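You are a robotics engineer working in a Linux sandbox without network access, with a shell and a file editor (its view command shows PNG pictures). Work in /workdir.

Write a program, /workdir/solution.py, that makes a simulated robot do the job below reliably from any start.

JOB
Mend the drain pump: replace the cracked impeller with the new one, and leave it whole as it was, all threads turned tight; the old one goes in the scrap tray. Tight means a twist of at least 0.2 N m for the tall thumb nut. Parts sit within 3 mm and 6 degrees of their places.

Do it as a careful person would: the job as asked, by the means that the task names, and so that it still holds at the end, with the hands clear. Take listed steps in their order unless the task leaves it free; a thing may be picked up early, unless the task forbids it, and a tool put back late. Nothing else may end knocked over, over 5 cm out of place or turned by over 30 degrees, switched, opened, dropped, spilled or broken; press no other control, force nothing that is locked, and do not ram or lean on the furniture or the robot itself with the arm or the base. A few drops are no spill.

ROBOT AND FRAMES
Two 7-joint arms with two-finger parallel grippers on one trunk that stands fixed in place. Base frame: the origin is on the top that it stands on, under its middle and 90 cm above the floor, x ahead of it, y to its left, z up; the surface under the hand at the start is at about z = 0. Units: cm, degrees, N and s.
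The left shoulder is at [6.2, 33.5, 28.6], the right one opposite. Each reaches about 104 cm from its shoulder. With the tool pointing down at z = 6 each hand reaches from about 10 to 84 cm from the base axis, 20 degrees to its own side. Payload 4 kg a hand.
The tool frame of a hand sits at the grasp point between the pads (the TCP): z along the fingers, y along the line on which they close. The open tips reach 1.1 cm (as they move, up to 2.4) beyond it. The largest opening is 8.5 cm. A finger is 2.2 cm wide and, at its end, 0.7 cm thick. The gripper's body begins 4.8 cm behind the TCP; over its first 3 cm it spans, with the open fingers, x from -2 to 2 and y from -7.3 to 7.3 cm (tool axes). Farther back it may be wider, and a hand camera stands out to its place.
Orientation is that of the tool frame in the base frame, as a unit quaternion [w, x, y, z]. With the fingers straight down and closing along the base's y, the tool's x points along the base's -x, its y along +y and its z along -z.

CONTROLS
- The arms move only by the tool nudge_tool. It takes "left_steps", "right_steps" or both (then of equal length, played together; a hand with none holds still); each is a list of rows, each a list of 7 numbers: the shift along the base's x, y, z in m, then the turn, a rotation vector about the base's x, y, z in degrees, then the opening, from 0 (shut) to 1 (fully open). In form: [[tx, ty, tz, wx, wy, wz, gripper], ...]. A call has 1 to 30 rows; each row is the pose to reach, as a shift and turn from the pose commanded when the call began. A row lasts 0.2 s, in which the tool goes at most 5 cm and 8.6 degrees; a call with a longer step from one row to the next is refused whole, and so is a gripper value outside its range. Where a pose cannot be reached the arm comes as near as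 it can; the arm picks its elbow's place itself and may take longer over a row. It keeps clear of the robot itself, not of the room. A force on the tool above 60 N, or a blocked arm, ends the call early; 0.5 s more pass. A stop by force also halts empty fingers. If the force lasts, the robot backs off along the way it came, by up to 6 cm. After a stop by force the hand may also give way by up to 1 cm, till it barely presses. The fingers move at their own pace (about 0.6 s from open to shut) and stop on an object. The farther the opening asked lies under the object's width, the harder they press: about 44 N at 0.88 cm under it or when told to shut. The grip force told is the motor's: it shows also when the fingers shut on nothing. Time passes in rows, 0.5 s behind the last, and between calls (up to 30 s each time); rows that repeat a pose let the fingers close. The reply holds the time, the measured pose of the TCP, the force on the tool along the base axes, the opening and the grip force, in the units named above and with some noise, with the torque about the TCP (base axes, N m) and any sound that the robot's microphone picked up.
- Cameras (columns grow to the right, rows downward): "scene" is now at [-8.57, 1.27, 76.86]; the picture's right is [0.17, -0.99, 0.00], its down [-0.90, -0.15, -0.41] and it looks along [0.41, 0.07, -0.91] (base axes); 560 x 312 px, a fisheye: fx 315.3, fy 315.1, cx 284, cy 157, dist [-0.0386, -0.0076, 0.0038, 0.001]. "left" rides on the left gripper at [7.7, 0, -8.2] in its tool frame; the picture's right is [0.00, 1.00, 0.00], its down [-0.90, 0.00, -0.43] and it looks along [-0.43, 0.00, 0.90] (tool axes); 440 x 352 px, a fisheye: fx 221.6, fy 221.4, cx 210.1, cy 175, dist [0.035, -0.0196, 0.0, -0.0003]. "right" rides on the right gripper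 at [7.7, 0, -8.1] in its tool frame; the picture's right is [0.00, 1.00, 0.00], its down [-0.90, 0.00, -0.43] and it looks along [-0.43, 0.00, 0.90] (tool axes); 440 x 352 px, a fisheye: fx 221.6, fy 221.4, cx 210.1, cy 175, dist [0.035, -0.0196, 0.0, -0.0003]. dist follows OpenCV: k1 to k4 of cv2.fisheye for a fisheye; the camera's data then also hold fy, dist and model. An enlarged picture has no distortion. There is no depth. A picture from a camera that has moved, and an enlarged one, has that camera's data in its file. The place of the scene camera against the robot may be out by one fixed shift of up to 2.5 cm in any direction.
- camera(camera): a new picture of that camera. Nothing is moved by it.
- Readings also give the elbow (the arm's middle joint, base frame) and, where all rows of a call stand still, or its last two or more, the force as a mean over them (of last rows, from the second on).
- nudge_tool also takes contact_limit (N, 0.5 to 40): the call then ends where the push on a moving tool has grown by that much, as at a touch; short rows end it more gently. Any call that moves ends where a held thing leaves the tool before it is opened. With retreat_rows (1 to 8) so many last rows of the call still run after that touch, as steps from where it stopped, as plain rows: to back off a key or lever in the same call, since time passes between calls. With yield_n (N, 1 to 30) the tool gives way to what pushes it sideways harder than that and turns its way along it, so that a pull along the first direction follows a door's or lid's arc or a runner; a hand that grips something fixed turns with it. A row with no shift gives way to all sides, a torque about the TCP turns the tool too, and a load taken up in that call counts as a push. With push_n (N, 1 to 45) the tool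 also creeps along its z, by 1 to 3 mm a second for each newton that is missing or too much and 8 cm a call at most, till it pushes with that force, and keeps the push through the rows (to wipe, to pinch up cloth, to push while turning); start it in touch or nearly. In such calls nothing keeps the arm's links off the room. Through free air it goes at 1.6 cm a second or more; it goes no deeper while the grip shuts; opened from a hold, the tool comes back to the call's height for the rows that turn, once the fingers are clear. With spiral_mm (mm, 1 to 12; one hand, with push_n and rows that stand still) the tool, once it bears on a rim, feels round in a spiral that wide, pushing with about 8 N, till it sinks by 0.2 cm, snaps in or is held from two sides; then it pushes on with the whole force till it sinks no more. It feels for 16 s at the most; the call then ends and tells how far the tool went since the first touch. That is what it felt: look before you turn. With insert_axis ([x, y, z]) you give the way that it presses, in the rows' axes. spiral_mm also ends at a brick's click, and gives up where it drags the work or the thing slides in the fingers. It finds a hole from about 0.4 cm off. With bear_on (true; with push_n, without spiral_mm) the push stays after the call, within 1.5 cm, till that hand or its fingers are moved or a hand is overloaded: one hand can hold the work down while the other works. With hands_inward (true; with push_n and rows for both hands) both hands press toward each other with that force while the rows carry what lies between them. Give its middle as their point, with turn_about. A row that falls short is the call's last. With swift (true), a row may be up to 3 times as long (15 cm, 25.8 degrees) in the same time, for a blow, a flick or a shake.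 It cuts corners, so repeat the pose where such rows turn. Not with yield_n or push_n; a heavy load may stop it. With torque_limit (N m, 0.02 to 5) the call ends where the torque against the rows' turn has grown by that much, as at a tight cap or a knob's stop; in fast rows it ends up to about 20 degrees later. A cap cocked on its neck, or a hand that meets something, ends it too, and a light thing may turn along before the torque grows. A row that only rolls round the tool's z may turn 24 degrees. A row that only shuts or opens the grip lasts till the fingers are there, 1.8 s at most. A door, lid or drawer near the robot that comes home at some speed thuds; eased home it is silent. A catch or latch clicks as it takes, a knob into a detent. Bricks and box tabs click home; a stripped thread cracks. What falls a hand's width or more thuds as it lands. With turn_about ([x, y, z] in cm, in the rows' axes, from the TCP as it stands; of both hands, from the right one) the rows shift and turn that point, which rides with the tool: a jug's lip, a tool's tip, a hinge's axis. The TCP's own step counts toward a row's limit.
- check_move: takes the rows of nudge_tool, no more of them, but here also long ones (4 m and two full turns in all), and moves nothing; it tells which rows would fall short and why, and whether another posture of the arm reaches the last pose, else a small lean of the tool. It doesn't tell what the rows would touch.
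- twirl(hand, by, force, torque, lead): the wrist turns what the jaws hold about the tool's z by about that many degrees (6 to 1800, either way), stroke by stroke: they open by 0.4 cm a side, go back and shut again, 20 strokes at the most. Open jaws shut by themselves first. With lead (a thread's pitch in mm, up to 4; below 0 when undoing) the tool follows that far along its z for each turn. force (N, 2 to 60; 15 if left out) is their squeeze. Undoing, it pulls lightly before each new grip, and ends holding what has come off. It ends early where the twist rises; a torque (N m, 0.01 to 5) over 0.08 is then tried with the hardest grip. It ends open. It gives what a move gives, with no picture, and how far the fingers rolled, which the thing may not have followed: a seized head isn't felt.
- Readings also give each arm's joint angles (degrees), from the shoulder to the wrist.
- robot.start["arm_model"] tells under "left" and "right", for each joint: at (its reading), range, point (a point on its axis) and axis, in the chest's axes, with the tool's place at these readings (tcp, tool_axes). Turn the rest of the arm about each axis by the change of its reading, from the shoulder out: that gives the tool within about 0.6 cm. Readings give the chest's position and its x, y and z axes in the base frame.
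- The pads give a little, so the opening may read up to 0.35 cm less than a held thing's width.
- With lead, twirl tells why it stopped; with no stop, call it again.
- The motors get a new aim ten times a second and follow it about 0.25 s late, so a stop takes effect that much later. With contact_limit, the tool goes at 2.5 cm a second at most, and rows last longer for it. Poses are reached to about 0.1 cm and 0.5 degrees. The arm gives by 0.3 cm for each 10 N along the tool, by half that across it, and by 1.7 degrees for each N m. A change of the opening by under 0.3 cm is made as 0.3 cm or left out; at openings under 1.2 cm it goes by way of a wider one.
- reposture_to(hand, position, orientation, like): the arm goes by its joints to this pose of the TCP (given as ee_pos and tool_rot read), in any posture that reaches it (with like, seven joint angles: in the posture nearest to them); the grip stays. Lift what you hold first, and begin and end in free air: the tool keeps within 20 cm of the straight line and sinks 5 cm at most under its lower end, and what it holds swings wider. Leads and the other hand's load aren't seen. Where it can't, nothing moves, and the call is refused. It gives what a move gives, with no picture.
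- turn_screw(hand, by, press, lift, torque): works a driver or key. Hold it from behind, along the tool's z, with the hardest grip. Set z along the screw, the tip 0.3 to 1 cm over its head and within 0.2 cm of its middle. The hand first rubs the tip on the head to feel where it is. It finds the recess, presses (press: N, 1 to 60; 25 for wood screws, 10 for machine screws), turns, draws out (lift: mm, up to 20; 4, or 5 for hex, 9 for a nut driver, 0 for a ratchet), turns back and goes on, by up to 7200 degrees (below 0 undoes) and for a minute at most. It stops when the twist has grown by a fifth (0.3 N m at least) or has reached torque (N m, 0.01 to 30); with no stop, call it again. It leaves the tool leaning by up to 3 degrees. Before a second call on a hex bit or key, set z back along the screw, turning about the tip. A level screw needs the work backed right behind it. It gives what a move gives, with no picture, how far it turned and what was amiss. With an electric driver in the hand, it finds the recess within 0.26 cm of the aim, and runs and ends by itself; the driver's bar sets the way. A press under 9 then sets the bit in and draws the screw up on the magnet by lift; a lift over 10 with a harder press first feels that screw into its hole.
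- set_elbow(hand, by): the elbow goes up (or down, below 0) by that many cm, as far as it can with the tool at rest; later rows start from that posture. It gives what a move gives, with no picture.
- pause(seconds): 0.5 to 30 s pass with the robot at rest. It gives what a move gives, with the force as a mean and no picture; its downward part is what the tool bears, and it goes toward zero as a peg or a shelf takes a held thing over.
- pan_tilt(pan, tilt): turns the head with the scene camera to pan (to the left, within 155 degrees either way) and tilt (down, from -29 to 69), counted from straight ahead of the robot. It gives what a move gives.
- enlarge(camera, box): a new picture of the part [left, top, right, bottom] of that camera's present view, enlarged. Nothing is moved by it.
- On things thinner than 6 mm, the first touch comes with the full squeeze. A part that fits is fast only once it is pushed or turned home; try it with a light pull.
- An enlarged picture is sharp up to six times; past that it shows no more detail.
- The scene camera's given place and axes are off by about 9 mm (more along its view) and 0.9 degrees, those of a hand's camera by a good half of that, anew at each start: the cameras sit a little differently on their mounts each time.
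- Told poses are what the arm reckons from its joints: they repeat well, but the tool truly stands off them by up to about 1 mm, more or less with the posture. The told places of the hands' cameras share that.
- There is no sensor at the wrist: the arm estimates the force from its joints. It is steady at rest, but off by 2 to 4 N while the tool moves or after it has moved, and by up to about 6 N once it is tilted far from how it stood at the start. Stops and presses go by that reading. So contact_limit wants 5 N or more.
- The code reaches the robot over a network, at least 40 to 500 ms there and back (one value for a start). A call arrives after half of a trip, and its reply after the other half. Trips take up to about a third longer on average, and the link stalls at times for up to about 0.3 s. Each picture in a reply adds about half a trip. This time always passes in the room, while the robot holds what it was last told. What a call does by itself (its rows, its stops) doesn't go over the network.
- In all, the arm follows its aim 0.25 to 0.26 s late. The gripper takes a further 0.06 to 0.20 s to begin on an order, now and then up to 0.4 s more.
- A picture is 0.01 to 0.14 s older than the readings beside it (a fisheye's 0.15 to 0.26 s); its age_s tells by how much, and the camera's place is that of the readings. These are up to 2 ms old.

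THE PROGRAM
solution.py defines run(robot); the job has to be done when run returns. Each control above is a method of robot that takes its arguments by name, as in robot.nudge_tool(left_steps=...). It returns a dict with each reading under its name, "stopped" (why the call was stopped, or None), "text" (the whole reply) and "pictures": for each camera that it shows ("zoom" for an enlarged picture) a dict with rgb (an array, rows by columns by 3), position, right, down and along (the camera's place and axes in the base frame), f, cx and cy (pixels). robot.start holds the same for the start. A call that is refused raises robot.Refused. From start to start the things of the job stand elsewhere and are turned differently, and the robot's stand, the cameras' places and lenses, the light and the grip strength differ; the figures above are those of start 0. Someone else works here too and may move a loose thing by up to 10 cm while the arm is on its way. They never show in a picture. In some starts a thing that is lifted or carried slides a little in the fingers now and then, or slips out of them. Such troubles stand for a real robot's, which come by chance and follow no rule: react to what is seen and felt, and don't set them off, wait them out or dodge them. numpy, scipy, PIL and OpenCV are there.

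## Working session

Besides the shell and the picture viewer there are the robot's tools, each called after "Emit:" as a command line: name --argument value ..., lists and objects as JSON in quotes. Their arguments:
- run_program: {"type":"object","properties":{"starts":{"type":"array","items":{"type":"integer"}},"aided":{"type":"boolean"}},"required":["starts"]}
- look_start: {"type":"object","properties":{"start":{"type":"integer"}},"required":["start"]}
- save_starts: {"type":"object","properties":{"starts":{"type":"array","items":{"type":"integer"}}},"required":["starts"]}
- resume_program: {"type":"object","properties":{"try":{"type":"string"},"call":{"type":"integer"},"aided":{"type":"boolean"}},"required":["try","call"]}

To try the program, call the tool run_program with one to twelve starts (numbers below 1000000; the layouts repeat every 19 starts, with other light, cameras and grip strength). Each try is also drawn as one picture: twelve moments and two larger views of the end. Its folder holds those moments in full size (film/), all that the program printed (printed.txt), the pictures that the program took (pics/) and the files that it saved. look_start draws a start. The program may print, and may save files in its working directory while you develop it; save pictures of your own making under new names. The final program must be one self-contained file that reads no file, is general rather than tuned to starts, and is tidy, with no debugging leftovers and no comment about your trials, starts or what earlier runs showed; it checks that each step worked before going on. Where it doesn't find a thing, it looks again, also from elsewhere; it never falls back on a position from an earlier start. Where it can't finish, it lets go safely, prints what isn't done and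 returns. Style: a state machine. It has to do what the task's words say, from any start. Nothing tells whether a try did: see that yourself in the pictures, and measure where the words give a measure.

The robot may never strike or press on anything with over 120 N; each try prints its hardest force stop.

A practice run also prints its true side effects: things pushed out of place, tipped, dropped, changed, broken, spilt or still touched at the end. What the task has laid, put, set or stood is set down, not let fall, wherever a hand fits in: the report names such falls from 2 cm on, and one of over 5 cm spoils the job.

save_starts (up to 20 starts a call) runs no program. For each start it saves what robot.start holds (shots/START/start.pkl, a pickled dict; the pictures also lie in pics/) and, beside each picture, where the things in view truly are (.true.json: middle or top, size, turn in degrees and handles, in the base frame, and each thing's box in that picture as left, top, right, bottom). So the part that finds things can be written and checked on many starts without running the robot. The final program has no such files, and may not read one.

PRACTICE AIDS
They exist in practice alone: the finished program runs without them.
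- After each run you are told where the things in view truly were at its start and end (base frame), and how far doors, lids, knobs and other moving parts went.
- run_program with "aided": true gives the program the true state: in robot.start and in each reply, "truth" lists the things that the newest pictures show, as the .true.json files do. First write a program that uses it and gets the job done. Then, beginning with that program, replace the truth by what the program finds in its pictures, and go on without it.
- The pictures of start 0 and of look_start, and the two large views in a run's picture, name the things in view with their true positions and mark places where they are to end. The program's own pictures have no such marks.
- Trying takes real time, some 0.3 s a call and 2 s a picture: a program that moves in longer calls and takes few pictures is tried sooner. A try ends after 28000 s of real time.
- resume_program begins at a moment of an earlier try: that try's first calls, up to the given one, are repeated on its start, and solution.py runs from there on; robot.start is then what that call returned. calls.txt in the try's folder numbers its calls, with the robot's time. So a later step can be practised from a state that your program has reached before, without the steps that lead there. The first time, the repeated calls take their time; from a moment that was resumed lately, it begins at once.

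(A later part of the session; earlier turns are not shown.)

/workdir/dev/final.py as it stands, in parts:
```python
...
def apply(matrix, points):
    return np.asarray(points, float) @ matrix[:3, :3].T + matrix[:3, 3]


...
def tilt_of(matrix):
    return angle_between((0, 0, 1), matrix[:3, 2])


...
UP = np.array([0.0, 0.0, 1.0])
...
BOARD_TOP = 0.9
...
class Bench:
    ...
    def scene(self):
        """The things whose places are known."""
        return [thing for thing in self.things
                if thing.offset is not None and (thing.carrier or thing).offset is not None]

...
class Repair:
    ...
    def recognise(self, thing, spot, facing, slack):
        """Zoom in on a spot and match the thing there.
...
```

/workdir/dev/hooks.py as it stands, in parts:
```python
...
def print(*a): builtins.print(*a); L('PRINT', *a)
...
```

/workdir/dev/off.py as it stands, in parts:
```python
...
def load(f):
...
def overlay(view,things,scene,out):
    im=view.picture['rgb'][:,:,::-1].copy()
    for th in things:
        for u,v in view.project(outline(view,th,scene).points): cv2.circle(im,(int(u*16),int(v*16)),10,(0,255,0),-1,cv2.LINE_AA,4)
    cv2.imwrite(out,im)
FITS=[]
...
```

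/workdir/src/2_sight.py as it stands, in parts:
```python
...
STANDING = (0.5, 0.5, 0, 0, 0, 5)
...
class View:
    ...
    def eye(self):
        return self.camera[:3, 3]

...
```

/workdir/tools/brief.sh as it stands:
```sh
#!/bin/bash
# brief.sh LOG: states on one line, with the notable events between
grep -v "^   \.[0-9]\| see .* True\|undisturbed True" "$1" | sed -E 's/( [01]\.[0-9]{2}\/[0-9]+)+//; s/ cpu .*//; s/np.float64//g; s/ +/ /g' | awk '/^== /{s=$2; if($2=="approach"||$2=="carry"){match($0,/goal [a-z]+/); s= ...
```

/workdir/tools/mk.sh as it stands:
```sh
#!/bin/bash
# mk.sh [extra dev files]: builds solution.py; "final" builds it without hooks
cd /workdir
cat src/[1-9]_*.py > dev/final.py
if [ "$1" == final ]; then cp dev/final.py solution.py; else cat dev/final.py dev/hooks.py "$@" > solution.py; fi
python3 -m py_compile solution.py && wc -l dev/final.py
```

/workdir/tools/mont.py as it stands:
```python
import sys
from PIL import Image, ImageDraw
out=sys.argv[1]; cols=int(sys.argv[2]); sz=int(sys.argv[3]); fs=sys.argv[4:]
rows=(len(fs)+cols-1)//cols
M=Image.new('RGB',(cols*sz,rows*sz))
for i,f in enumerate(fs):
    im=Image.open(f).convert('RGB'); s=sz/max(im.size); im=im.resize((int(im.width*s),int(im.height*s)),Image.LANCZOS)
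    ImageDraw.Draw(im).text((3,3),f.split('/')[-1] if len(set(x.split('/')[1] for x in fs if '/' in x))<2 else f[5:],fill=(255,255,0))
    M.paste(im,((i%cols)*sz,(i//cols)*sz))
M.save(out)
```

```bash
cd /workdir/dev && cat > t13.py <<'E'
from off import *
R='/workdir/runs/014_start17/'
n,name=234,'thumb nut 2'
L=[load(R+f'p{k:03d}.pkl') for k in (n-1,n)]
rep,v,p,N=L[0]
th=N[name]; th.carrier=None; th.offset=None
it=iter([l[1] for l in L[1:]]); rep.look_aside=lambda *a: next(it,None)
_mb=final.match_both
def mb(views,thing,scene,guess):
    m=_mb(views,thing,scene,guess); print('  pair',apply(guess,UP*2.3),round(tilt_of(guess)),'->','%.2f/%d'%m[:2],thing.middle,round(tilt_of(m.pose))); return m
final.match_both=mb
q=v.picture; hh,ww=q['rgb'].shape[:2]; ray=v.camera[:3,:3]@[(ww/2-q['cx'])/q['f'],(hh/2-q['cy'])/q['f'],1]; spot=v.eye+ray*(BOARD_TOP+th.height/2-v.eye[2])/ray[2]
sh,P=rep.recognise(th,spot,0,STANDING); th.pose=P
print(sh,th.middle,FITS)
sc=rep.bench.scene()
overlay(L[0][1],[th],sc,'/workdir/v/a.png'); overlay(L[1][1],[th],sc,'/workdir/v/b.png')
E
python3 t13.py; grep "#23[0-9] \|#22[5-9] " ../runs/014_start17/log.txt | cut -c1-600; cd ..; python3 tools/mont.py v/m1.png 3 420 v/a.png v/b.png runs/014_start17/o234*
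```

```text
  pair [28.04 13.62  9.48] 30 -> 0.00/0 [29.11 12.29  2.74] 30
  pair [28.25 12.79 10.47] 27 -> 0.53/295 [28.28 12.69 10.47] 27
  pair [28.33 11.52  9.48] 30 -> 0.00/0 [29.05 10.37  5.22] 30
  pair [28.49 11.13  9.56] 30 -> 0.51/188 [28.5  10.1  11.33] 30
  pair [27.94 11.21  9.56] 30 -> 0.00/0 [27.54 13.59  4.84] 30
0.0 [29.11 12.29  2.74] ['0.51/166', '0.47/158', '0.47/135', '0.36/217', '0.38/200', '0.45/194', '0.38/143', '0.50/140', '0.54/136', '0.68/98', '0.77/95', '0.76/97', '0.38/168', '0.41/160', '0.39/156', '0.26/152', '0.27/147', '0.26/147', '0.41/169', '0.31/153', '0.33/150', '0.21/206', '0.00/0', '0.00/0', '0.31/144', '0.36/145', '0.38/140', '0.55/105', '0.44/150', '0.50/127', '0.81/96', '0.42/151', '0.47/168', '0.45/164', '0.24/124', '0.26/116', '0.41/145', '0.37/196', '0.24/155', '0.34/169', '0.00/0', '0.00/0', '0.00/0', '0.53/295', '0.51/288', '0.50/292', '0.00/0', '0.00/0', '0.00/0', '0.51/188', '0.48/181', '0.50/242', '0.00/0', '0.00/0', '0.00/0']
  #225 see shaft cap True 0.91/236 at [22.84 -4.89  1.65] yaw 147.7 tilt 180.0 | err [ 0.04 -0.09 -0.05] true yaw 116 tilt 180 cpu 0.0
  #226 see thumb nut 1 True 0.77/352 at [21.11 -8.25  2.18] yaw -96.1 tilt 90.0 | err [ 0.11 -0.15  0.08] true yaw 88 tilt 90 cpu 0.1
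  #227 see housing True 1.00/380 at [ 33.22 -11.39   4.2 ] yaw -20.3 tilt 0.0 | err [0.02 0.01 0.  ] true yaw -20 tilt 0 cpu 0.1
  #228 see new impeller True 0.98/701 at [ 35.22 -26.37   1.82] yaw -180.0 tilt 0.9 | err [ 0.22 -0.07  0.02] true yaw -60 tilt 0 cpu 0.1
  #230 recognise thumb nut 2 0.45 0.37/280 0.36/308 0.39/280 0.38/335 0.47/251 0.45/262 0.45/264 0.45/256 0.48/242 0.37/337 0.39/303 0.44/268 0.40/317 0.33/323 0.41/317 0.39/379 0.34/396 0.34/374 0.39/282 0.37/309 0.41/274 at [28.26 26.38  3.2 ] yaw -20.0 tilt 0.0 | err [-2.14 12.58 -6.2 ] true yaw 25 tilt 0 cpu 4.9
  #231 recognise thumb nut 2 0.0 0.39/293 0.44/267 0.45/125 0.38/218 0.52/218 0.51/170 0.34/290 0.50/209 0.47/120 0.41/297 0.46/202 0.45/124 0.46/251 0.59/212 0.43/173 0.35/328 0.35/285 0.36/265 0.34/365 0.35/373 0.34/369 at [18.53 26.27  1.94] yaw -22.2 tilt 9.6 | err [-11.87  12.47  -7.46] true yaw 25 tilt 0 cpu 5.1
  #232 recognise thumb nut 2 0.53 0.31/153 0.35/155 0.33/159 0.37/98 0.55/90 0.53/90 0.32/153 0.39/155 0.41/158 0.33/185 0.28/181 0.32/183 0.17/159 0.14/168 0.15/168 0.34/181 0.32/158 0.34/168 0.27/114 0.33/115 0.32/111 at [24.51  8.67  9.62] yaw -20.2 tilt 7.6 | err [-5.89 -5.13  0.22] true yaw 25 tilt 0 cpu 4.5
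  #234 recognise thumb nut 2 0.75 0.91/104 0.43/201 0.41/173 0.33/158 0.46/148 0.45/138 0.44/136 0.45/225 0.44/225 0.46/225 0.33/149 0.38/138 0.32/152 0.42/145 0.50/139 0.51/136 0.46/162 0.45/163 0.38/149 0.80/234 0.37/322 0.54/339 0.55/345 0.38/338 0.43/340 0.47/340 0.48/92 0.55/63 0.77/91 0.36/315 0.40/326 0.41/328 0.29/154 0.26/128 0.42/148 0.31/151 0.22/179 0.35/164 0.75/325 0.48/385 0.56/351 0.57/355 0.14/357 0.21/371 0.21/370 0.75/325 0.20/528 0.38/519 0.38/520 0.51/207 0.55/215 0.54/214 at [30.43 13.93  9.35] yaw -20.0 tilt 0.0 | err [ 0.03  0.13 -0.05] true yaw 25 tilt 0 cpu 10.3
  #235 see pump True 0.98/479 at [27.1  11.44  5.4 ] yaw -0.8 tilt 0.0 | err [ 0.1  -0.06 -0.  ] true yaw -1 tilt 0 cpu 0.1
  #236 see thumb nut 2 True 0.74/222 at [30.35 13.76  9.35] yaw -20.0 tilt 0.0 | err [-0.05 -0.04 -0.05] true yaw 25 tilt 0 cpu 0.1
  #236 undisturbed True 
  #237 see thumb nut 2 True 0.63/247 at [30.47 13.77  9.35] yaw -20.0 tilt 0.0 | err [ 0.07 -0.03 -0.05] true yaw 25 tilt 0 cpu 0.0
  #238 see_load thumb nut 2 True 0.83/172 0.91/171 0.92/171 at [33.06 24.88 13.52] yaw -20.0 tilt 0.6 | err [-0.14 -0.02  0.12] true yaw 25 tilt 0 inhand [ 0.24 -0.06  4.97] turn [-0.15 -0.54 -0.04] planned [0.   0.   5.18] cpu 0.1
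  #239 undisturbed True 0.88/490 0.94/88 0.00/0 1.00/41 0.84/210 0.44/118 0.83/850 0.00/0
```

View /workdir/v/m1.png

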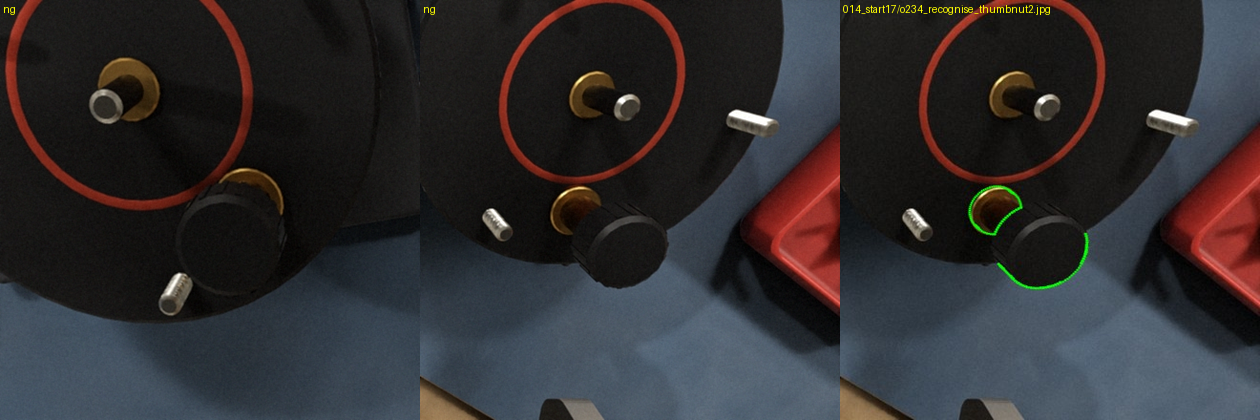

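```bash
cd /workdir && tools/mk.sh && rm -rf src_v6 && cp -r src src_v6
```

```text
1497 dev/final.py
```

Emit:
run_program --starts '[38,42,48,37]' --aided true

```text
start 38: the program ran to its end; ended at 2113 s after 453 calls; force stops 0; side effects: none; picture: runs/020_start38/film.png
truly, at the start (base frame, cm): pump motor middle [28.5, 11.0, 5.4], turned -90.0 degrees; new impeller middle [26.5, -20.0, 1.8], turned -90.0 degrees; pump housing middle [28.6, 11.0, 10.4], turned -90.0 degrees; shaft cap middle [28.5, 11.0, 9.9], turned -90.0 degrees; tall thumb nut middle [33.9, 11.0, 9.9], turned -90.0 degrees; tall thumb nut middle [26.2, 15.9, 9.9], turned -90.0 degrees; tall thumb nut middle [26.2, 6.1, 9.9], turned -90.0 degrees; cracked impeller middle [28.5, 11.0, 8.2], turned -90.0 degrees; scrap top [23.5, 30.0, 1.3], turned -90.0 degrees; starch trigger middle [40.4, 60.3, 18.1], turned to -0.0 degrees (shut 0.0, open 20.0); leaflet middle [54.0, -12.8, 13.7], turned -90.0 degrees; stain remover trigger middle [56.5, 59.7, 18.1], turned to -0.0 degrees (shut 0.0, open 20.0); iron heat dial middle [57.5, 28.5, 7.9], turned to 0.0 degrees (shut 0.0, open 270.0); starch spray bottle middle [43.9, 61.0, 11.6], turned -170.0 degrees; scrap tray middle [23.5, 30.0, 2.3], turned -90.0 degrees; blue project board middle [29.5, 11.0, 0.5], turned -90.0 degrees
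truly, at the end (base frame, cm): pump motor middle [28.6, 11.0, 5.4], turned -90.0 degrees; new impeller middle [28.6, 11.0, 8.2], turned -90.0 degrees; pump housing middle [28.7, 11.1, 10.4], turned -90.0 degrees; shaft cap middle [28.6, 11.0, 9.9], turned 95.0 degrees; tall thumb nut middle [34.0, 11.0, 9.9], turned -85.0 degrees; tall thumb nut middle [26.4, 15.9, 9.9], turned -129.0 degrees; tall thumb nut middle [26.3, 6.1, 9.9], turned -129.0 degrees; cracked impeller middle [23.6, 30.1, 2.2], turned -50.0 degrees; scrap top [23.5, 30.0, 1.3], turned -90.0 degrees; starch trigger middle [40.4, 60.3, 18.1], turned to -0.0 degrees (shut 0.0, open 20.0); starch spray bottle middle [43.9, 61.0, 11.6], turned -170.0 degrees; stain remover trigger middle [56.5, 59.7, 18.1], turned to -0.0 degrees (shut 0.0, open 20.0); blue project board middle [29.5, 11.0, 0.5], turned -90.0 degrees; scrap tray middle [23.5, 30.0, 2.3], turned -90.0 degrees; clothes brush middle [26.0, 61.0, 1.8], turned -176.0 degrees; iron heat dial middle [57.5, 28.5, 7.9], turned to 0.0 degrees (shut 0.0, open 270.0)
truly, parts that move: starch trigger turns from 0 (shut) to 20 (open) degrees: -0 at the start, -0 to -0 on the way, -0 at the end; stain remover trigger turns from 0 (shut) to 20 (open) degrees: -0 at the start, -0 to -0 on the way, -0 at the end; iron heat dial turns from 0 (shut) to 270 (open) degrees: 0 at the start, 0 to 0 on the way, 0 at the end; steamer lid turns from 0 (shut) to 95 (open) degrees: -0 at the start, -0 to -0 on the way, -0 at the end

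start 42: the program ran to its end; ended at 1730 s after 377 calls; force stops 0; side effects: none; picture: runs/020_start42/film.png
truly, at the start (base frame, cm): pump motor middle [33.5, 11.0, 5.4], turned -90.0 degrees; new impeller middle [31.5, -20.0, 1.8], turned -90.0 degrees; pump housing middle [33.6, 11.0, 10.4], turned -90.0 degrees; tall thumb nut middle [38.9, 11.0, 9.9], turned -90.0 degrees; tall thumb nut middle [31.2, 15.9, 9.9], turned -90.0 degrees; tall thumb nut middle [31.2, 6.1, 9.9], turned -90.0 degrees; scrap top [28.5, 30.0, 1.3], turned -90.0 degrees; starch trigger middle [45.4, 60.3, 18.1], turned to -0.0 degrees (shut 0.0, open 20.0); iron heat dial middle [62.5, 28.5, 7.9], turned to 0.0 degrees (shut 0.0, open 270.0); stain remover trigger middle [61.5, 59.7, 18.1], turned to -0.0 degrees (shut 0.0, open 20.0); starch spray bottle middle [48.9, 61.0, 11.6], turned -170.0 degrees; blue project board middle [34.5, 11.0, 0.5], turned -90.0 degrees; leaflet middle [59.0, -12.8, 13.7], turned -90.0 degrees; iron middle [62.5, 30.0, 7.6], turned -90.0 degrees; stain remover spray bottle middle [64.9, 60.9, 11.6], turned -160.0 degrees; scrap tray middle [28.5, 30.0, 2.3], turned -90.0 degrees
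truly, at the end (base frame, cm): pump motor middle [33.5, 11.0, 5.4], turned -90.0 degrees; new impeller middle [33.5, 10.9, 8.2], turned -150.0 degrees; pump housing middle [33.7, 11.0, 10.4], turned -90.0 degrees; shaft cap middle [33.5, 11.0, 9.9], turned 109.0 degrees; tall thumb nut middle [38.9, 11.0, 9.9], turned -88.0 degrees; tall thumb nut middle [31.3, 15.9, 9.9], turned -127.0 degrees; tall thumb nut middle [31.2, 6.1, 9.9], turned -119.0 degrees; cracked impeller middle [28.6, 30.0, 2.2], turned -49.0 degrees; scrap top [28.5, 30.0, 1.3], turned -90.0 degrees; starch trigger middle [45.4, 60.3, 18.1], turned to -0.0 degrees (shut 0.0, open 20.0); starch spray bottle middle [48.9, 61.0, 11.6], turned -170.0 degrees; blue project board middle [34.5, 11.0, 0.5], turned -90.0 degrees; scrap tray middle [28.5, 30.0, 2.3], turned -90.0 degrees; clothes brush middle [31.0, 61.0, 1.8], turned -176.0 degrees; stain remover trigger middle [61.5, 59.7, 18.1], turned to -0.0 degrees (shut 0.0, open 20.0); iron heat dial middle [62.5, 28.5, 7.9], turned to 0.0 degrees (shut 0.0, open 270.0)
truly, parts that move: starch trigger turns from 0 (shut) to 20 (open) degrees: -0 at the start, -0 to -0 on the way, -0 at the end; iron heat dial turns from 0 (shut) to 270 (open) degrees: 0 at the start, 0 to 0 on the way, 0 at the end; stain remover trigger turns from 0 (shut) to 20 (open) degrees: -0 at the start, -0 to -0 on the way, -0 at the end; steamer lid turns from 0 (shut) to 95 (open) degrees: -0 at the start, -0 to -0 on the way, -0 at the end; steam button slides from 0 (shut) to 3 (open) mm: -0 at the start, -0 to -0 on the way, -0 at the end

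start 48: the program ran to its end; ended at 1917 s after 469 calls; force stops 0; side effects: none; picture: runs/020_start48/film.png
truly, at the start (base frame, cm): pump motor middle [32.2, 16.5, 5.4], turned -91.0 degrees; new impeller middle [29.9, -14.5, 1.8], turned -91.0 degrees; pump housing middle [32.2, 16.5, 10.4], turned -91.0 degrees; tall thumb nut middle [37.6, 16.4, 9.9], turned -91.0 degrees; tall thumb nut middle [29.9, 21.4, 9.9], turned -91.0 degrees; tall thumb nut middle [29.8, 11.6, 9.9], turned -91.0 degrees; scrap top [27.3, 35.5, 1.3], turned -91.0 degrees; starch trigger middle [45.4, 65.3, 18.1], turned to -0.0 degrees (shut 0.0, open 20.0); stain remover trigger middle [61.5, 64.7, 18.1], turned to -0.0 degrees (shut 0.0, open 20.0); starch spray bottle middle [48.9, 66.0, 11.6], turned -170.0 degrees; blue project board middle [33.2, 16.4, 0.5], turned -91.0 degrees; leaflet middle [59.0, -7.8, 13.7], turned -90.0 degrees; stain remover spray bottle middle [64.9, 65.9, 11.6], turned -160.0 degrees; iron heat dial middle [62.5, 33.5, 7.9], turned to 0.0 degrees (shut 0.0, open 270.0); clothes brush middle [31.0, 66.0, 1.8], turned -176.0 degrees; iron middle [62.5, 35.0, 7.6], turned -90.0 degrees
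truly, at the end (base frame, cm): pump motor middle [32.3, 16.5, 5.4], turned -91.0 degrees; new impeller middle [32.3, 16.5, 8.2], turned -92.0 degrees; pump housing middle [32.4, 16.4, 10.4], turned -91.0 degrees; shaft cap middle [32.3, 16.5, 9.9], turned -92.0 degrees; tall thumb nut middle [37.7, 16.3, 9.9], turned -94.0 degrees; tall thumb nut middle [30.1, 21.4, 9.9], turned -123.0 degrees; tall thumb nut middle [29.9, 11.6, 9.9], turned 13.0 degrees; cracked impeller middle [27.7, 35.6, 2.2], turned -70.0 degrees; scrap top [27.3, 35.5, 1.3], turned -91.0 degrees; starch trigger middle [45.4, 65.3, 18.1], turned to -0.0 degrees (shut 0.0, open 20.0); blue project board middle [33.2, 16.4, 0.5], turned -91.0 degrees; starch spray bottle middle [48.9, 66.0, 11.6], turned -170.0 degrees; clothes brush middle [31.0, 66.0, 1.8], turned -176.0 degrees; scrap tray middle [27.3, 35.5, 2.3], turned -91.0 degrees; stain remover trigger middle [61.5, 64.7, 18.1], turned to -0.0 degrees (shut 0.0, open 20.0); iron heat dial middle [62.5, 33.5, 7.9], turned to 0.0 degrees (shut 0.0, open 270.0)
truly, parts that move: starch trigger turns from 0 (shut) to 20 (open) degrees: -0 at the start, -0 to -0 on the way, -0 at the end; stain remover trigger turns from 0 (shut) to 20 (open) degrees: -0 at the start, -0 to -0 on the way, -0 at the end; iron heat dial turns from 0 (shut) to 270 (open) degrees: 0 at the start, 0 to 0 on the way, 0 at the end; steamer lid turns from 0 (shut) to 95 (open) degrees: -0 at the start, -0 to -0 on the way, -0 at the end; steam button slides from 0 (shut) to 3 (open) mm: -0 at the start, -0 to -0 on the way, -0 at the end

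start 37: the program ran to its end; ended at 1776 s after 377 calls; force stops 0; side effects: none; picture: runs/020_start37/film.png
truly, at the start (base frame, cm): pump motor middle [27.2, 11.4, 5.4], turned -91.0 degrees; new impeller middle [24.7, -19.6, 1.8], turned -91.0 degrees; pump housing middle [27.2, 11.4, 10.4], turned -91.0 degrees; tall thumb nut middle [32.6, 11.3, 9.9], turned -91.0 degrees; tall thumb nut middle [25.0, 16.3, 9.9], turned -91.0 degrees; tall thumb nut middle [24.8, 6.5, 9.9], turned -91.0 degrees; scrap top [22.5, 30.5, 1.3], turned -91.0 degrees; stain remover trigger middle [56.5, 59.7, 18.1], turned to -0.0 degrees (shut 0.0, open 20.0); starch spray bottle middle [43.9, 61.0, 11.6], turned -170.0 degrees; stain remover spray bottle middle [59.9, 60.9, 11.6], turned -160.0 degrees; leaflet middle [54.0, -12.8, 13.7], turned -90.0 degrees; blue project board middle [28.2, 11.4, 0.5], turned -91.0 degrees; iron plug middle [67.8, -5.0, 17.2], turned -90.0 degrees; clothes brush middle [26.0, 61.0, 1.8], turned -176.0 degrees; iron cord middle [62.2, 1.9, 3.4]; iron heat dial middle [57.5, 28.5, 7.9], turned to 0.0 degrees (shut 0.0, open 270.0)
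truly, at the end (base frame, cm): pump motor middle [27.3, 11.4, 5.4], turned -91.0 degrees; new impeller middle [27.3, 11.4, 8.2], turned 149.0 degrees; pump housing middle [27.4, 11.4, 10.4], turned -91.0 degrees; shaft cap middle [27.3, 11.4, 9.9], turned 108.0 degrees; tall thumb nut middle [32.7, 11.3, 9.9], turned -129.0 degrees; tall thumb nut middle [25.1, 16.3, 9.9], turned -143.0 degrees; tall thumb nut middle [24.9, 6.5, 9.9], turned -127.0 degrees; cracked impeller middle [22.7, 30.6, 2.2], turned -31.0 degrees; scrap top [22.5, 30.5, 1.3], turned -91.0 degrees; starch trigger middle [40.4, 60.3, 18.1], turned to -0.0 degrees (shut 0.0, open 20.0); starch spray bottle middle [43.9, 61.0, 11.6], turned -170.0 degrees; stain remover trigger middle [56.5, 59.7, 18.1], turned to -0.0 degrees (shut 0.0, open 20.0); blue project board middle [28.2, 11.4, 0.5], turned -91.0 degrees; scrap tray middle [22.5, 30.5, 2.3], turned -91.0 degrees; clothes brush middle [26.0, 61.0, 1.8], turned -176.0 degrees; iron heat dial middle [57.5, 28.5, 7.9], turned to 0.0 degrees (shut 0.0, open 270.0)
truly, parts that move: stain remover trigger turns from 0 (shut) to 20 (open) degrees: -0 at the start, -0 to -0 on the way, -0 at the end; iron heat dial turns from 0 (shut) to 270 (open) degrees: 0 at the start, 0 to 0 on the way, 0 at the end; starch trigger turns from 0 (shut) to 20 (open) degrees: -0 at the start, -0 to -0 on the way, -0 at the end; steamer lid turns from 0 (shut) to 95 (open) degrees: -0 at the start, -0 to -0 on the way, -0 at the end; steam button slides from 0 (shut) to 3 (open) mm: -0 at the start, -0 to -0 on the way, -0 at the end; steamer switch turns from 0 (shut) to 50 (open) degrees: -0 at the start, -0 to -0 on the way, -0 at the end
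```

```bash
cd /workdir; for s in 38 42 48 37; do echo "--- $s"; cat runs/020_start$s/printed.txt; grep -c "hardest press\|leant" runs/020_start$s/log.txt; tools/brief.sh runs/020_start$s/log.txt | grep -v "see_load.* True\|see_seated.* True\| confirm \[\|recognise.* 0.0 at" | tr '\n' ' ' | sed -E 's/true yaw -?[0-9]+ //g; s/ +/ /g' | fold -w 4000; echo; done
```

```text
--- 38
0
survey #3 recognise pump 0.87 at [28.33 10.77 4.61] yaw 0.3 tilt 0.0 | err [-0.17 -0.23 -0.79] tilt 0 calibrate error [ 0.2 -0.04 -0.7 ] [-0.57 0.14 0.15] ['0.83/485', '0.86/457', '0.84/455', '0.81/479'] at [28.35 11.08 5.4 ] yaw 0.2 tilt 0.0 | err [-0.15 0.08 0. ] tilt review #9 recognise scrap tray 0.78 at [23.3 30.05 2.3 ] yaw 0.3 tilt 0.0 | err [-0.2 0.05 0. ] tilt 0 #13 recognise new impeller 0.96 at [ 26.37 -19.95 1.8 ] yaw 0.3 tilt 0.0 | err [-0.13 0.05 0. ] tilt 0 approach()@82 grip unscrew lift carry(set) !! Slipped() recover review #22 recognise thumb nut 1 1.0 at [28.94 -0.61 3.2 ] yaw -39.9 tilt 0.0 | err [-0.16 0.09 0. ] tilt 0 approach(set)@364 grip unscrew lift carry(set) set_down approach(set)@611 grip unscrew lift carry(set) set_down approach(set)@858 grip lift carry(set) set_down approach(set)@888 grip lift carry(set) set_down approach(set)@924 grip lift carry(put) set_down approach(put)@960 grip lift carry(fitted) insert confirm approach(fitted)@996 grip lift carry(fitted) insert press confirm approach(fitted)@1034 grip lift carry(fitted) insert confirm approach(fitted)@1068 grip lift carry(fitted) insert screw confirm approach(fitted)@1292 grip lift carry(fitted) insert insert screw confirm approach(fitted)@1530 grip lift carry(fitted) insert screw recover review approach(fitted)@1698 grip unscrew lift carry(set) set_down !! Slipped() recover review #128 recognise thumb nut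 1 1.0 at [28.31 -2.39 3.2 ] yaw -19.8 tilt 0.0 | err [-0.19 0.11 0. ] tilt 0 approach(set)@1864 grip lift carry(fitted) insert screw confirm inspect review END 2111.6 
--- 42
0
survey #3 recognise pump 0.87 at [33.19 10.25 5.25] yaw -0.5 tilt 0.0 | err [-0.31 -0.75 -0.15] tilt 0 calibrate error [ 0.61 -0.07 -0.05] [-0.55 0.25 0.26] ['0.89/410', '0.91/384', '0.89/392', '0.87/413'] at [33.43 10.96 5.4 ] yaw -0.6 tilt 0.0 | err [-0.07 -0.04 -0. ] review #9 recognise scrap tray 0.97 at [28.77 29.97 2.3 ] yaw -0.5 tilt 0.0 | err [ 0.27 -0.03 -0. ] tilt 0 #13 recognise new impeller 0.96 at [ 31.44 -20.07 1.69] yaw 58.9 tilt 0.4 | err [-0.06 -0.07 -0.11] tilt 0 approach()@80 grip unscrew lift carry(set) set_down approach(set)@338 grip unscrew lift carry(set) set_down approach(set)@597 grip unscrew lift carry(set) set_down approach(set)@841 grip lift carry(set) set_down approach(set)@871 grip lift carry(set) set_down approach(set)@904 grip lift carry(put) set_down approach(put)@937 grip lift carry(fitted) insert confirm approach(fitted)@971 grip lift carry(fitted) insert press confirm approach(fitted)@1004 grip lift carry(fitted) insert confirm approach(fitted)@1037 grip lift carry(fitted) insert screw confirm approach(fitted)@1262 grip lift carry(fitted) insert screw confirm approach(fitted)@1484 grip lift carry(fitted) insert screw confirm inspect review END 1729.7 
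--- 48
0
survey #3 recognise pump 0.82 at [32.46 16.65 4.46] yaw -1.0 tilt 0.0 | err [ 0.26 0.15 -0.94] tilt 0 calibrate error [ 0. -0.06 -0.95] [-0.5 -0.3 -0.34] ['0.83/487', '0.79/457', '0.83/470', '0.79/467'] at [32.07 16.46 5.4 ] yaw -0.6 tilt 0.0 | err [-0.13 -0.04 -0. ] t review #9 recognise scrap tray 0.95 at [27.55 35.48 2.3 ] yaw -0.6 tilt 0.0 | err [ 0.25 -0.02 -0. ] tilt 0 #13 recognise new impeller 0.95 at [ 29.73 -14.56 1.8 ] yaw -0.6 tilt 0.0 | err [-0.17 -0.06 0. ] tilt 0 approach()@75 grip unscrew lift carry(set) set_down approach(set)@336 grip unscrew lift carry(set) set_down approach(set)@582 grip unscrew lift carry(set) set_down approach(set)@840 grip lift carry(set) set_down approach(set)@869 grip lift carry(set) set_down approach(set)@900 grip lift carry(put) set_down approach(put)@934 grip lift carry(fitted) insert confirm approach(fitted)@967 grip lift carry(fitted) insert press confirm approach(fitted)@1006 grip lift carry(fitted) insert confirm approach(fitted)@1038 grip #83 see thumb nut 3 False at [24.99 3.32 3.2 ] yaw -20.0 tilt 0.0 | err [-7.21 0.42 0. ] tilt 0 review #87 see thumb nut 3 False at [24.99 3.32 3.2 ] yaw -20.0 tilt 0.0 | err [-7.21 0.42 0. ] tilt 0 #92 recognise thumb nut 3 0.92 at [22.85 -3.62 2.18] yaw 69.3 tilt 90.0 | err [-0.05 0.08 0.08] tilt 90 approach(fitted)@1084 grip lift carry(set) set_down recover review #105 recognise thumb nut 3 0.9 at [29.76 -9.32 2.18] yaw -40.9 tilt 90.0 | err [-0.04 0.08 0.08] tilt 90 approach(set)@1160 grip lift carry(set) set_down recover review #118 recognise thumb nut 3 1.0 at [41.53 -7.84 3.2 ] yaw -40.1 tilt 0.0 | err [-0.07 -0.04 -0. ] tilt 0 approach(set)@1246 grip lift carry(fitted) insert screw confirm approach(fitted)@1469 grip lift carry(fitted) insert screw confirm approach(fitted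)@1694 grip lift carry(fitted) insert screw confirm inspect review END 1916.3 
--- 37
0
survey #3 recognise pump 0.94 at [27.75 11.54 5.57] yaw -1.0 tilt 0.0 | err [0.55 0.14 0.17] tilt 0 calibrate error [-0.3 -0.54 0.05] [-0.14 -0.06 0.12] ['0.95/423', '0.96/389', '0.85/390', '0.89/397'] at [27.17 11.28 5.4 ] yaw -1.2 tilt 0.0 | err [-0.03 -0.12 -0. ] review #9 recognise scrap tray 0.95 at [22.94 30.29 2.3 ] yaw -1.0 tilt 0.0 | err [ 0.44 -0.21 -0. ] tilt 0 #13 recognise new impeller 0.96 at [ 24.67 -19.67 1.78] yaw 118.6 tilt 0.1 | err [-0.03 -0.07 -0.02] tilt 0 approach()@80 grip unscrew lift carry(set) set_down !! Slipped() recover review #24 recognise thumb nut 1 0.98 at [27.28 -2.29 3.27] yaw -159.7 tilt 0.6 | err [ 0.08 -0.19 0.07] tilt 0 approach(set)@370 grip unscrew lift carry(set) set_down approach(set)@632 grip unscrew lift carry(set) set_down approach(set)@876 grip lift carry(set) set_down approach(set)@908 grip lift carry(set) set_down approach(set)@937 grip lift carry(put) set_down approach(put)@969 grip lift carry(fitted) insert confirm approach(fitted)@1007 grip lift carry(fitted) insert press confirm approach(fitted)@1050 grip lift carry(fitted) insert confirm approach(fitted)@1087 grip lift carry(fitted) insert screw confirm approach(fitted)@1310 grip lift carry(fitted) insert screw confirm approach(fitted)@1539 grip lift carry(fitted) insert screw confirm inspect review END 1775.0 
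```

```bash
cd /workdir && f=runs/020_start38/log.txt; n=$(grep -n "Slipped" $f | head -1 | cut -d: -f1); sed -n "$((n-16)),$((n+3))p" $f | sed -E 's/np.float64//g; s/ +/ /g' | cut -c1-330; echo ......; n=$(grep -n "Slipped" $f | tail -1 | cut -d: -f1); sed -n "$((n-62)),$((n+1))p" $f | sed -E 's/np.float64//g; s/ +/ /g' | cut -c1-330
```

```text
== unscrew [thumb nut 1 set aside] goal set aside tries 1 t 90 call 31
 .32 t91 2r [0. 0. 0.23] [0. 0. 0.] g3.5 -> p[33.79, 11.17, 12.95] F[0.7, 0.5, 1.0] Tz-0.12 w3.55 J7 70 J3 15
 .33 t156 twirl {'hand': 'right', 'by': -1200, 'lead': -1.0} -> p[33.86, 11.01, 13.28] F[0.6, -0.5, 1.4] Tz-0.1 w3.72 J7 169 J3 -54 fingers rolled: -681.0 strokes: 6
 .34 t158 2r [-0. -0. -0.2] [0. 0. 0.] g3.7 -> p[33.86, 11.01, 13.03] F[0.6, -0.2, 1.9] Tz-0.08 w3.72 J7 169 J3 -53
 .35 t227 twirl {'hand': 'right', 'by': -1200, 'lead': -1.0} -> p[33.86, 11.01, 13.37] F[0.8, -0.8, 0.4] Tz-0.06 w3.72 J7 166 J3 -58 fingers rolled: -720.0 strokes: 5
 .36 t228 2r [-0. -0. -0.29] [0. 0. 0.] g3.7 -> p[33.87, 11.0, 13.1] F[0.8, -0.6, 1.0] Tz0.02 w3.72 J7 166 J3 -58
 .37 t297 twirl {'hand': 'right', 'by': -1200, 'lead': -1.0} -> p[33.87, 11.02, 13.37] F[1.8, -0.3, 1.8] Tz-0.02 w3.59 J7 165 J3 -59 fingers rolled: -720.0 strokes: 5
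 .38 t298 2r [-0. -0. -0.29] [0. 0. 0.] g3.6 -> p[33.86, 11.02, 13.06] F[1.4, 0.0, 2.5] Tz0.04 w3.59 J7 165 J3 -59
 .39 t317 twirl {'hand': 'right', 'by': -1200, 'lead': -1.0} -> p[33.86, 10.95, 13.58] F[0.7, -0.5, -0.3] Tz-0.12 w2.49 J7 165 J3 -59 fingers rolled: -180.0 strokes: 2 stopped: it has come off its thread and is still held
 .40 t318 4r [0. 0. 0.6] [0. 0. 0.] g1.3 -> p[33.84, 10.94, 14.23] F[1.0, 0.1, 0.0] Tz0.0 w2.49 J7 165 J3 -59
 .41 t322 13r [0. 0. 0.] [ 1.1 1.3 -165.2] g1.3 -> p[33.84, 10.97, 14.23] F[0.3, 0.4, 0.1] Tz0.06 w2.49 J7 36 J3 2
== lift [thumb nut 1 set aside] goal set aside tries 1 t 322 call 41
 .42 t324 6r [0. 0. 2.] [-0. 0. -0.] g1.3 {'contact_limit': 9} -> p[33.85, 10.95, 16.25] F[0.2, 0.4, 0.7] Tz-0.15 w2.49 J7 36 J3 2
== carry [thumb nut 1 set aside] goal set aside tries 1 t 324 call 42
 .43 t325 3r [0. 0. 3.86] [-0. 0. -0.] g1.3 -> p[33.8, 10.95, 20.07] F[0.6, 0.1, 0.4] Tz-0.09 w2.49 J7 36 J3 2
 .44 t328 9r [ -5.6 -13.35 0.01] [-0.7 0.4 47.2] g1.3 -> p[28.31, -2.4, 20.07] F[0.1, -0.1, 1.9] Tz-0.04 w0.29 J7 83 J3 -9 heard: thud stopped in row 9 (right hand): the held thing left the tool; the commanded pose is now the measured one
 !! Slipped()
== recover [thumb nut 1 set aside] goal set aside tries 1 t 328 call 44
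 .45 t328 1r [0. 0. 0.] [0. 0. 0.] g3.5 -> p[28.32, -2.38, 20.08] F[-0.1, 0.0, 2.0] Tz-0.08 w3.48 J7 83 J3 -9
== review [thumb nut 1 set aside] goal set aside tries 1 t 328 call 45
......
== carry [thumb nut 1 fitted] goal fitted tries 1 t 1546 call 350
 .351 t1548 7r [ 0. 0. 11.94] [-0. -0. 0.] g1.3 -> p[29.07, -0.53, 20.03] F[0.9, -0.3, 1.2] Tz-0.06 w2.49 J7 69 J3 -37
 .352 t1550 8r [ 4.61 11.62 0.01] [ -0. 0. -21.4] g1.3 -> p[33.69, 11.11, 19.98] F[-0.4, -1.6, 1.1] Tz0.06 w2.49 J7 47 J3 -28
 #109 see_load thumb nut 1 True 0.90/190 0.96/189 0.97/185 0.96/189 at [33.56 11.19 17.23] yaw -61.1 tilt 0.5 | err [-0.24 0.19 0.03] true yaw 8 tilt 1 inhand [0.08 0. 5.06] turn [ 0.53 -0.37 -0.36] planned [0. 0. 5.18] cpu 0.2
 #110 see pump True 0.90/147 at [28.19 11.15 5.4 ] yaw 0.5 tilt 0.0 | err [-0.11 0.15 0. ] true yaw 0 tilt 0 cpu 0.3
 #111 undisturbed True 0.88/396 0.86/37 0.00/0
== insert [thumb nut 1 fitted] goal fitted tries 1 t 1550 call 355
 .356 t1555 12r [ 0.03 -0.01 -5.33] [ 0.4 -0.1 -0.5] g1.3 {'contact_limit': 6} -> p[33.64, 11.06, 14.67] F[0.2, -1.4, 1.2] Tz-0.02 w2.49 J7 45 J3 -27
 #112 see_load thumb nut 1 True 0.84/171 0.83/168 0.84/168 0.85/168 at [33.55 11.19 11.93] yaw -61.8 tilt 0.4 | err [-0.15 0.19 0.03] true yaw 8 tilt 1 inhand [ 0.08 -0. 5.06] turn [ 0.53 -0.37 -0.22] planned [0. 0. 5.18] cpu 0.3
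 #113 see pump True 0.74/97 at [28.22 11.18 5.4 ] yaw 0.5 tilt 0.0 | err [-0.08 0.18 0. ] true yaw 0 tilt 0 cpu 0.2
 .359 t1557 2r [ 0.05 0. -0.05] [ 0.4 -0.1 0.1] g1.3 -> p[33.75, 11.04, 14.63] F[0.5, -1.5, 0.9] Tz0.13 w2.49 J7 45 J3 -27
 .360 t1560 17r [-0.12 0.06 -2.27] [-0.4 0.1 0.1] g1.3 {'contact_limit': 6} -> p[33.68, 11.09, 13.35] F[-0.2, -1.5, 2.8] Tz-0.06 w2.43 J7 44 J3 -27 stopped in row 12 (right hand): the force on the tool changed by as much as was asked; the commanded pose now lies on the row's line, as far along as the tool got
 .361 t1561 1r [0. 0. 0.] [0. 0. 0.] g1.3 -> p[33.68, 11.09, 13.35] F[-0.1, -1.4, 2.3] Tz-0.08 w2.43 J7 44 J3 -27
 .362 t1562 8r [-0.05 0.01 -0.99] [-0.3 0.1 0.2] g1.3 {'contact_limit': 6} -> p[33.69, 11.09, 13.35] F[-0.3, -1.5, 2.8] Tz-0.11 w2.43 J7 45 J3 -27 stopped in row 4 (right hand): the force on the tool changed by as much as was asked; the commanded pose now lies on the row's line, as far along as the tool got
 .363 t1563 1r [0. 0. 0.] [0. 0. 0.] g1.3 -> p[33.68, 11.09, 13.36] F[-0.3, -1.4, 2.4] Tz-0.11 w2.43 J7 45 J3 -27
== screw [thumb nut 1 fitted] goal fitted tries 1 t 1563 call 363
 .364 t1564 1r [0. 0. 0.] [0. 0. 0.] g3.5 -> p[33.68, 11.09, 13.36] F[0.0, -0.8, 2.0] Tz-0.04 w3.48 J7 45 J3 -27
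 .365 t1565 2r [-0.06 0.13 -0.28] [-0.7 0.2 0.1] g3.5 -> p[33.67, 11.2, 13.03] F[0.1, -0.9, 2.2] Tz0.07 w3.48 J7 44 J3 -26
 .366 t1624 twirl {'hand': 'right', 'by': 1200, 'lead': 1.0, 'torque': 0.3} -> p[33.67, 11.16, 12.82] F[0.1, -0.3, 1.0] Tz0.08 w3.55 J7 -104 J3 16 fingers rolled: 752.0 strokes: 6 stopped: the twist at the wrist rose to the torque asked for
 .367 t1625 2r [0. 0. 0.26] [0. 0. 0.] g3.5 -> p[33.66, 11.13, 13.11] F[0.2, -0.2, 0.8] Tz0.02 w3.55 J7 -104 J3 16
 .368 t1631 twirl {'hand': 'right', 'by': 60, 'lead': 1.0, 'torque': 0.3} -> p[33.78, 11.17, 13.09] F[0.1, -1.0, 0.5] Tz-0.14 w3.55 J7 -154 J3 31 fingers rolled: 60.0 strokes: 1
 .369 t1644 twirl {'hand': 'right', 'by': 60, 'lead': 1.0, 'torque': 0.3} -> p[33.69, 11.21, 13.08] F[-0.4, -0.7, 0.4] Tz0.04 w3.55 J7 -150 J3 36 fingers rolled: 60.0 strokes: 2
 .370 t1657 twirl {'hand': 'right', 'by': 60, 'lead': 1.0, 'torque': 0.3} -> p[33.72, 11.26, 13.08] F[1.4, -0.5, 1.9] Tz0.04 w3.59 J7 -149 J3 35 fingers rolled: 60.0 strokes: 2
 .371 t1670 twirl {'hand': 'right', 'by': 60, 'lead': 1.0, 'torque': 0.3} -> p[33.76, 11.31, 13.1] F[0.0, -1.8, 1.0] Tz0.13 w3.59 J7 -149 J3 34 fingers rolled: 60.0 strokes: 2
 .372 t1684 twirl {'hand': 'right', 'by': 60, 'lead': 1.0, 'torque': 0.3} -> p[33.73, 11.33, 13.15] F[1.0, -0.3, 1.0] Tz-0.05 w3.59 J7 -148 J3 34 fingers rolled: 60.0 strokes: 2
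 .373 t1687 13r [0. 0. 0.] [ 4.7 -0.1 148.3] g3.6 -> p[33.78, 11.27, 13.15] F[1.2, -0.1, 1.1] Tz-0.09 w3.59 J7 -23 J3 -6
== recover [thumb nut 1 fitted] goal fitted tries 1 t 1687 call 373
 .374 t1688 1r [0. 0. 0.] [0. 0. 0.] g3.5 -> p[33.77, 11.29, 13.16] F[1.3, -0.1, 1.0] Tz-0.08 w3.59 J7 -23 J3 -6
== review [thumb nut 1 fitted] goal fitted tries 1 t 1688 call 374
 .375 t1689 3r [0. 0. 4.16] [-0. -0. -0.] g3.5 -> p[33.77, 11.31, 17.3] F[0.2, 0.6, 0.2] Tz0.0 w3.59 J7 -23 J3 -6
 .376 t1693 18r [-2.77 6.69 12.7 ] [ 2. -1. 133.5] g8.5 -> p[30.98, 17.98, 29.97] F[0.4, -0.4, -0.4] Tz-0.21 w8.51 J7 93 J3 -37
 #114 see cracked impeller True 0.96/817 at [23.42 30.13 2.2 ] yaw 40.6 tilt 0.0 | err [-0.18 0.03 -0. ] true yaw 40 tilt 0 cpu 0.1
 #115 see scrap tray True 0.97/146 at [23.5 30.02 2.3 ] yaw 0.3 tilt 0.0 | err [0. 0.02 0. ] true yaw 0 tilt 0 cpu 0.1
 .379 t1696 5r [ 2.66 -6.73 -12.69] [ -0.1 0.2 -11.8] g8.5 -> p[33.64, 11.21, 17.31] F[-0.6, -0.6, 1.6] Tz0.08 w8.51 J7 83 J3 -34
 #116 see pump True 0.66/163 at [28.26 11.18 5.4 ] yaw -0.0 tilt 0.0 | err [-0.14 0.18 0. ] true yaw 0 tilt 0 cpu 0.2
 #117 see_seated thumb nut 1 True 0.85/318 at [33.61 11.12 10.27] yaw -0.0 tilt 0.0 | err [-0.19 0.12 0.07] true yaw 21 tilt 0 cpu 0.1
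 .382 t1698 5r [-2.61 6.77 12.67] [-0.3 -0.1 11.3] g8.5 -> p[31.05, 17.99, 30.04] F[-0.2, 0.0, 0.6] Tz-0.11 w8.51 J7 92 J3 -37
 #118 see pump True 0.95/380 at [28.3 11.11 5.4 ] yaw 0.2 tilt 0.0 | err [-0.1 0.11 0. ] true yaw 0 tilt 0 cpu 0.2
== approach [thumb nut 1 fitted] goal fitted tries 1 t 1698 call 383
 .384 t1701 8r [ 2.65 -6.89 -12.74] [ 0.3 0.2 -51.5] g3.5 -> p[33.71, 11.07, 17.29] F[0.3, -0.4, -0.3] Tz0.04 w3.55 J7 47 J3 -25
 #119 see pump True 0.88/148 at [28.27 11.17 5.4 ] yaw 0.4 tilt 0.0 | err [-0.13 0.17 0. ] true yaw 0 tilt 0 cpu 0.2
 #119 undisturbed True 
== grip [thumb nut 1 fitted] goal set aside tries 2 t 1701 call 385
 .386 t1704 10r [ 0.02 0.06 -4.17] [-0.1 0. 0.2] g3.5 {'contact_limit': 6} -> p[33.75, 11.17, 13.0] F[-0.2, -1.0, 1.2] Tz0.01 w3.55 J7 46 J3 -24
 #120 see pump True 0.83/126 at [28.26 11.15 5.4 ] yaw 0.6 tilt 0.0 | err [-0.14 0.15 0. ] true yaw 0 tilt 0 cpu 0.1
 .388 t1706 2r [-0.04 0.01 0.11] [-0.1 -0. 0.4] g3.5 -> p[33.71, 11.26, 13.16] F[0.3, -0.6, 0.8] Tz0.01 w3.55 J7 47 J3 -24
== unscrew [thumb nut 1 fitted] goal set aside tries 2 t 1706 call 388
 .389 t1780 twirl {'hand': 'right', 'by': -1200, 'lead': -1.0} -> p[33.73, 11.06, 13.37] F[-0.8, -1.6, 0.7] Tz-0.05 w3.69 J7 166 J3 -59 fingers rolled: -860.0 strokes: 6
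 .390 t1781 2r [-0. -0. -0.29] [0. 0. 0.] g3.7 -> p[33.73, 11.07, 13.02] F[-0.2, -1.5, 1.4] Tz0.0 w3.69 J7 166 J3 -58
 .391 t1815 twirl {'hand': 'right', 'by': -1200, 'lead': -1.0} -> p[33.68, 11.04, 13.7] F[0.7, 0.3, 0.4] Tz-0.18 w2.43 J7 166 J3 -59 fingers rolled: -360.0 strokes: 3 stopped: it has come off its thread and is still held
 .392 t1817 4r [0. 0. 0.6] [0. 0. 0.] g1.2 -> p[33.68, 11.01, 14.29] F[0.3, 0.3, 0.2] Tz-0.05 w2.43 J7 166 J3 -60
 .393 t1820 13r [0. 0. 0.] [ 1.5 0.8 -166. ] g1.2 -> p[33.65, 11.06, 14.31] F[1.2, -0.6, 1.6] Tz-0.07 w2.43 J7 36 J3 2
== lift [thumb nut 1 fitted] goal set aside tries 2 t 1820 call 393
 .394 t1822 6r [0. 0. 2.] [ 0. 0. -0.] g1.2 {'contact_limit': 9} -> p[33.66, 11.04, 16.29] F[-0.3, 0.1, 1.4] Tz-0.14 w2.43 J7 36 J3 2
== carry [thumb nut 1 fitted] goal set aside tries 2 t 1822 call 394
 .395 t1823 3r [0. 0. 3.81] [ 0. -0. -0.] g1.2 -> p[33.67, 10.99, 20.12] F[-0.2, -0.3, 0.9] Tz-0.26 w2.43 J7 36 J3 2
 .396 t1826 9r [ -5.47 -13.39 -0.04] [-0.5 0.6 46.7] g1.2 -> p[28.22, -2.38, 20.04] F[0.0, -1.0, 0.5] Tz-0.01 w2.43 J7 83 J3 -9
 #121 see_load thumb nut 1 True 0.58/188 0.98/180 0.98/178 0.98/178 at [28.04 -2.27 17.54] yaw -40.2 tilt 0.5 | err [-0.16 0.13 0.04] true yaw 37 tilt 1 inhand [0.18 0.03 4.84] turn [ 0.32 0. 61.83] planned [ 0. -0. 5.18] cpu 0.2
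 #122 undisturbed True 0.77/396 1.00/15 0.00/0
== set_down [thumb nut 1 fitted] goal set aside tries 2 t 1826 call 398
 .399 t1828 4r [ 0.19 -0.12 0. ] [ 0.2 -0.4 20.2] g1.2 -> p[28.42, -2.48, 20.04] F[1.4, -0.6, 1.4] Tz-0.05 w2.43 J7 102 J3 -13
 .400 t1831 21r [ -0.06 -0.02 -10.2 ] [-0.1 -0. 0.1] g1.2 {'contact_limit': 6} -> p[28.31, -2.5, 14.22] F[0.1, -0.9, 2.0] Tz0.14 w1.31 J7 99 J3 -13 heard: thud stopped in row 13 (right hand): the held thing left the tool; the commanded pose is now the measured one
 !! Slipped()
== recover [thumb nut 1 fitted] goal set aside tries 2 t 1831 call 400
```

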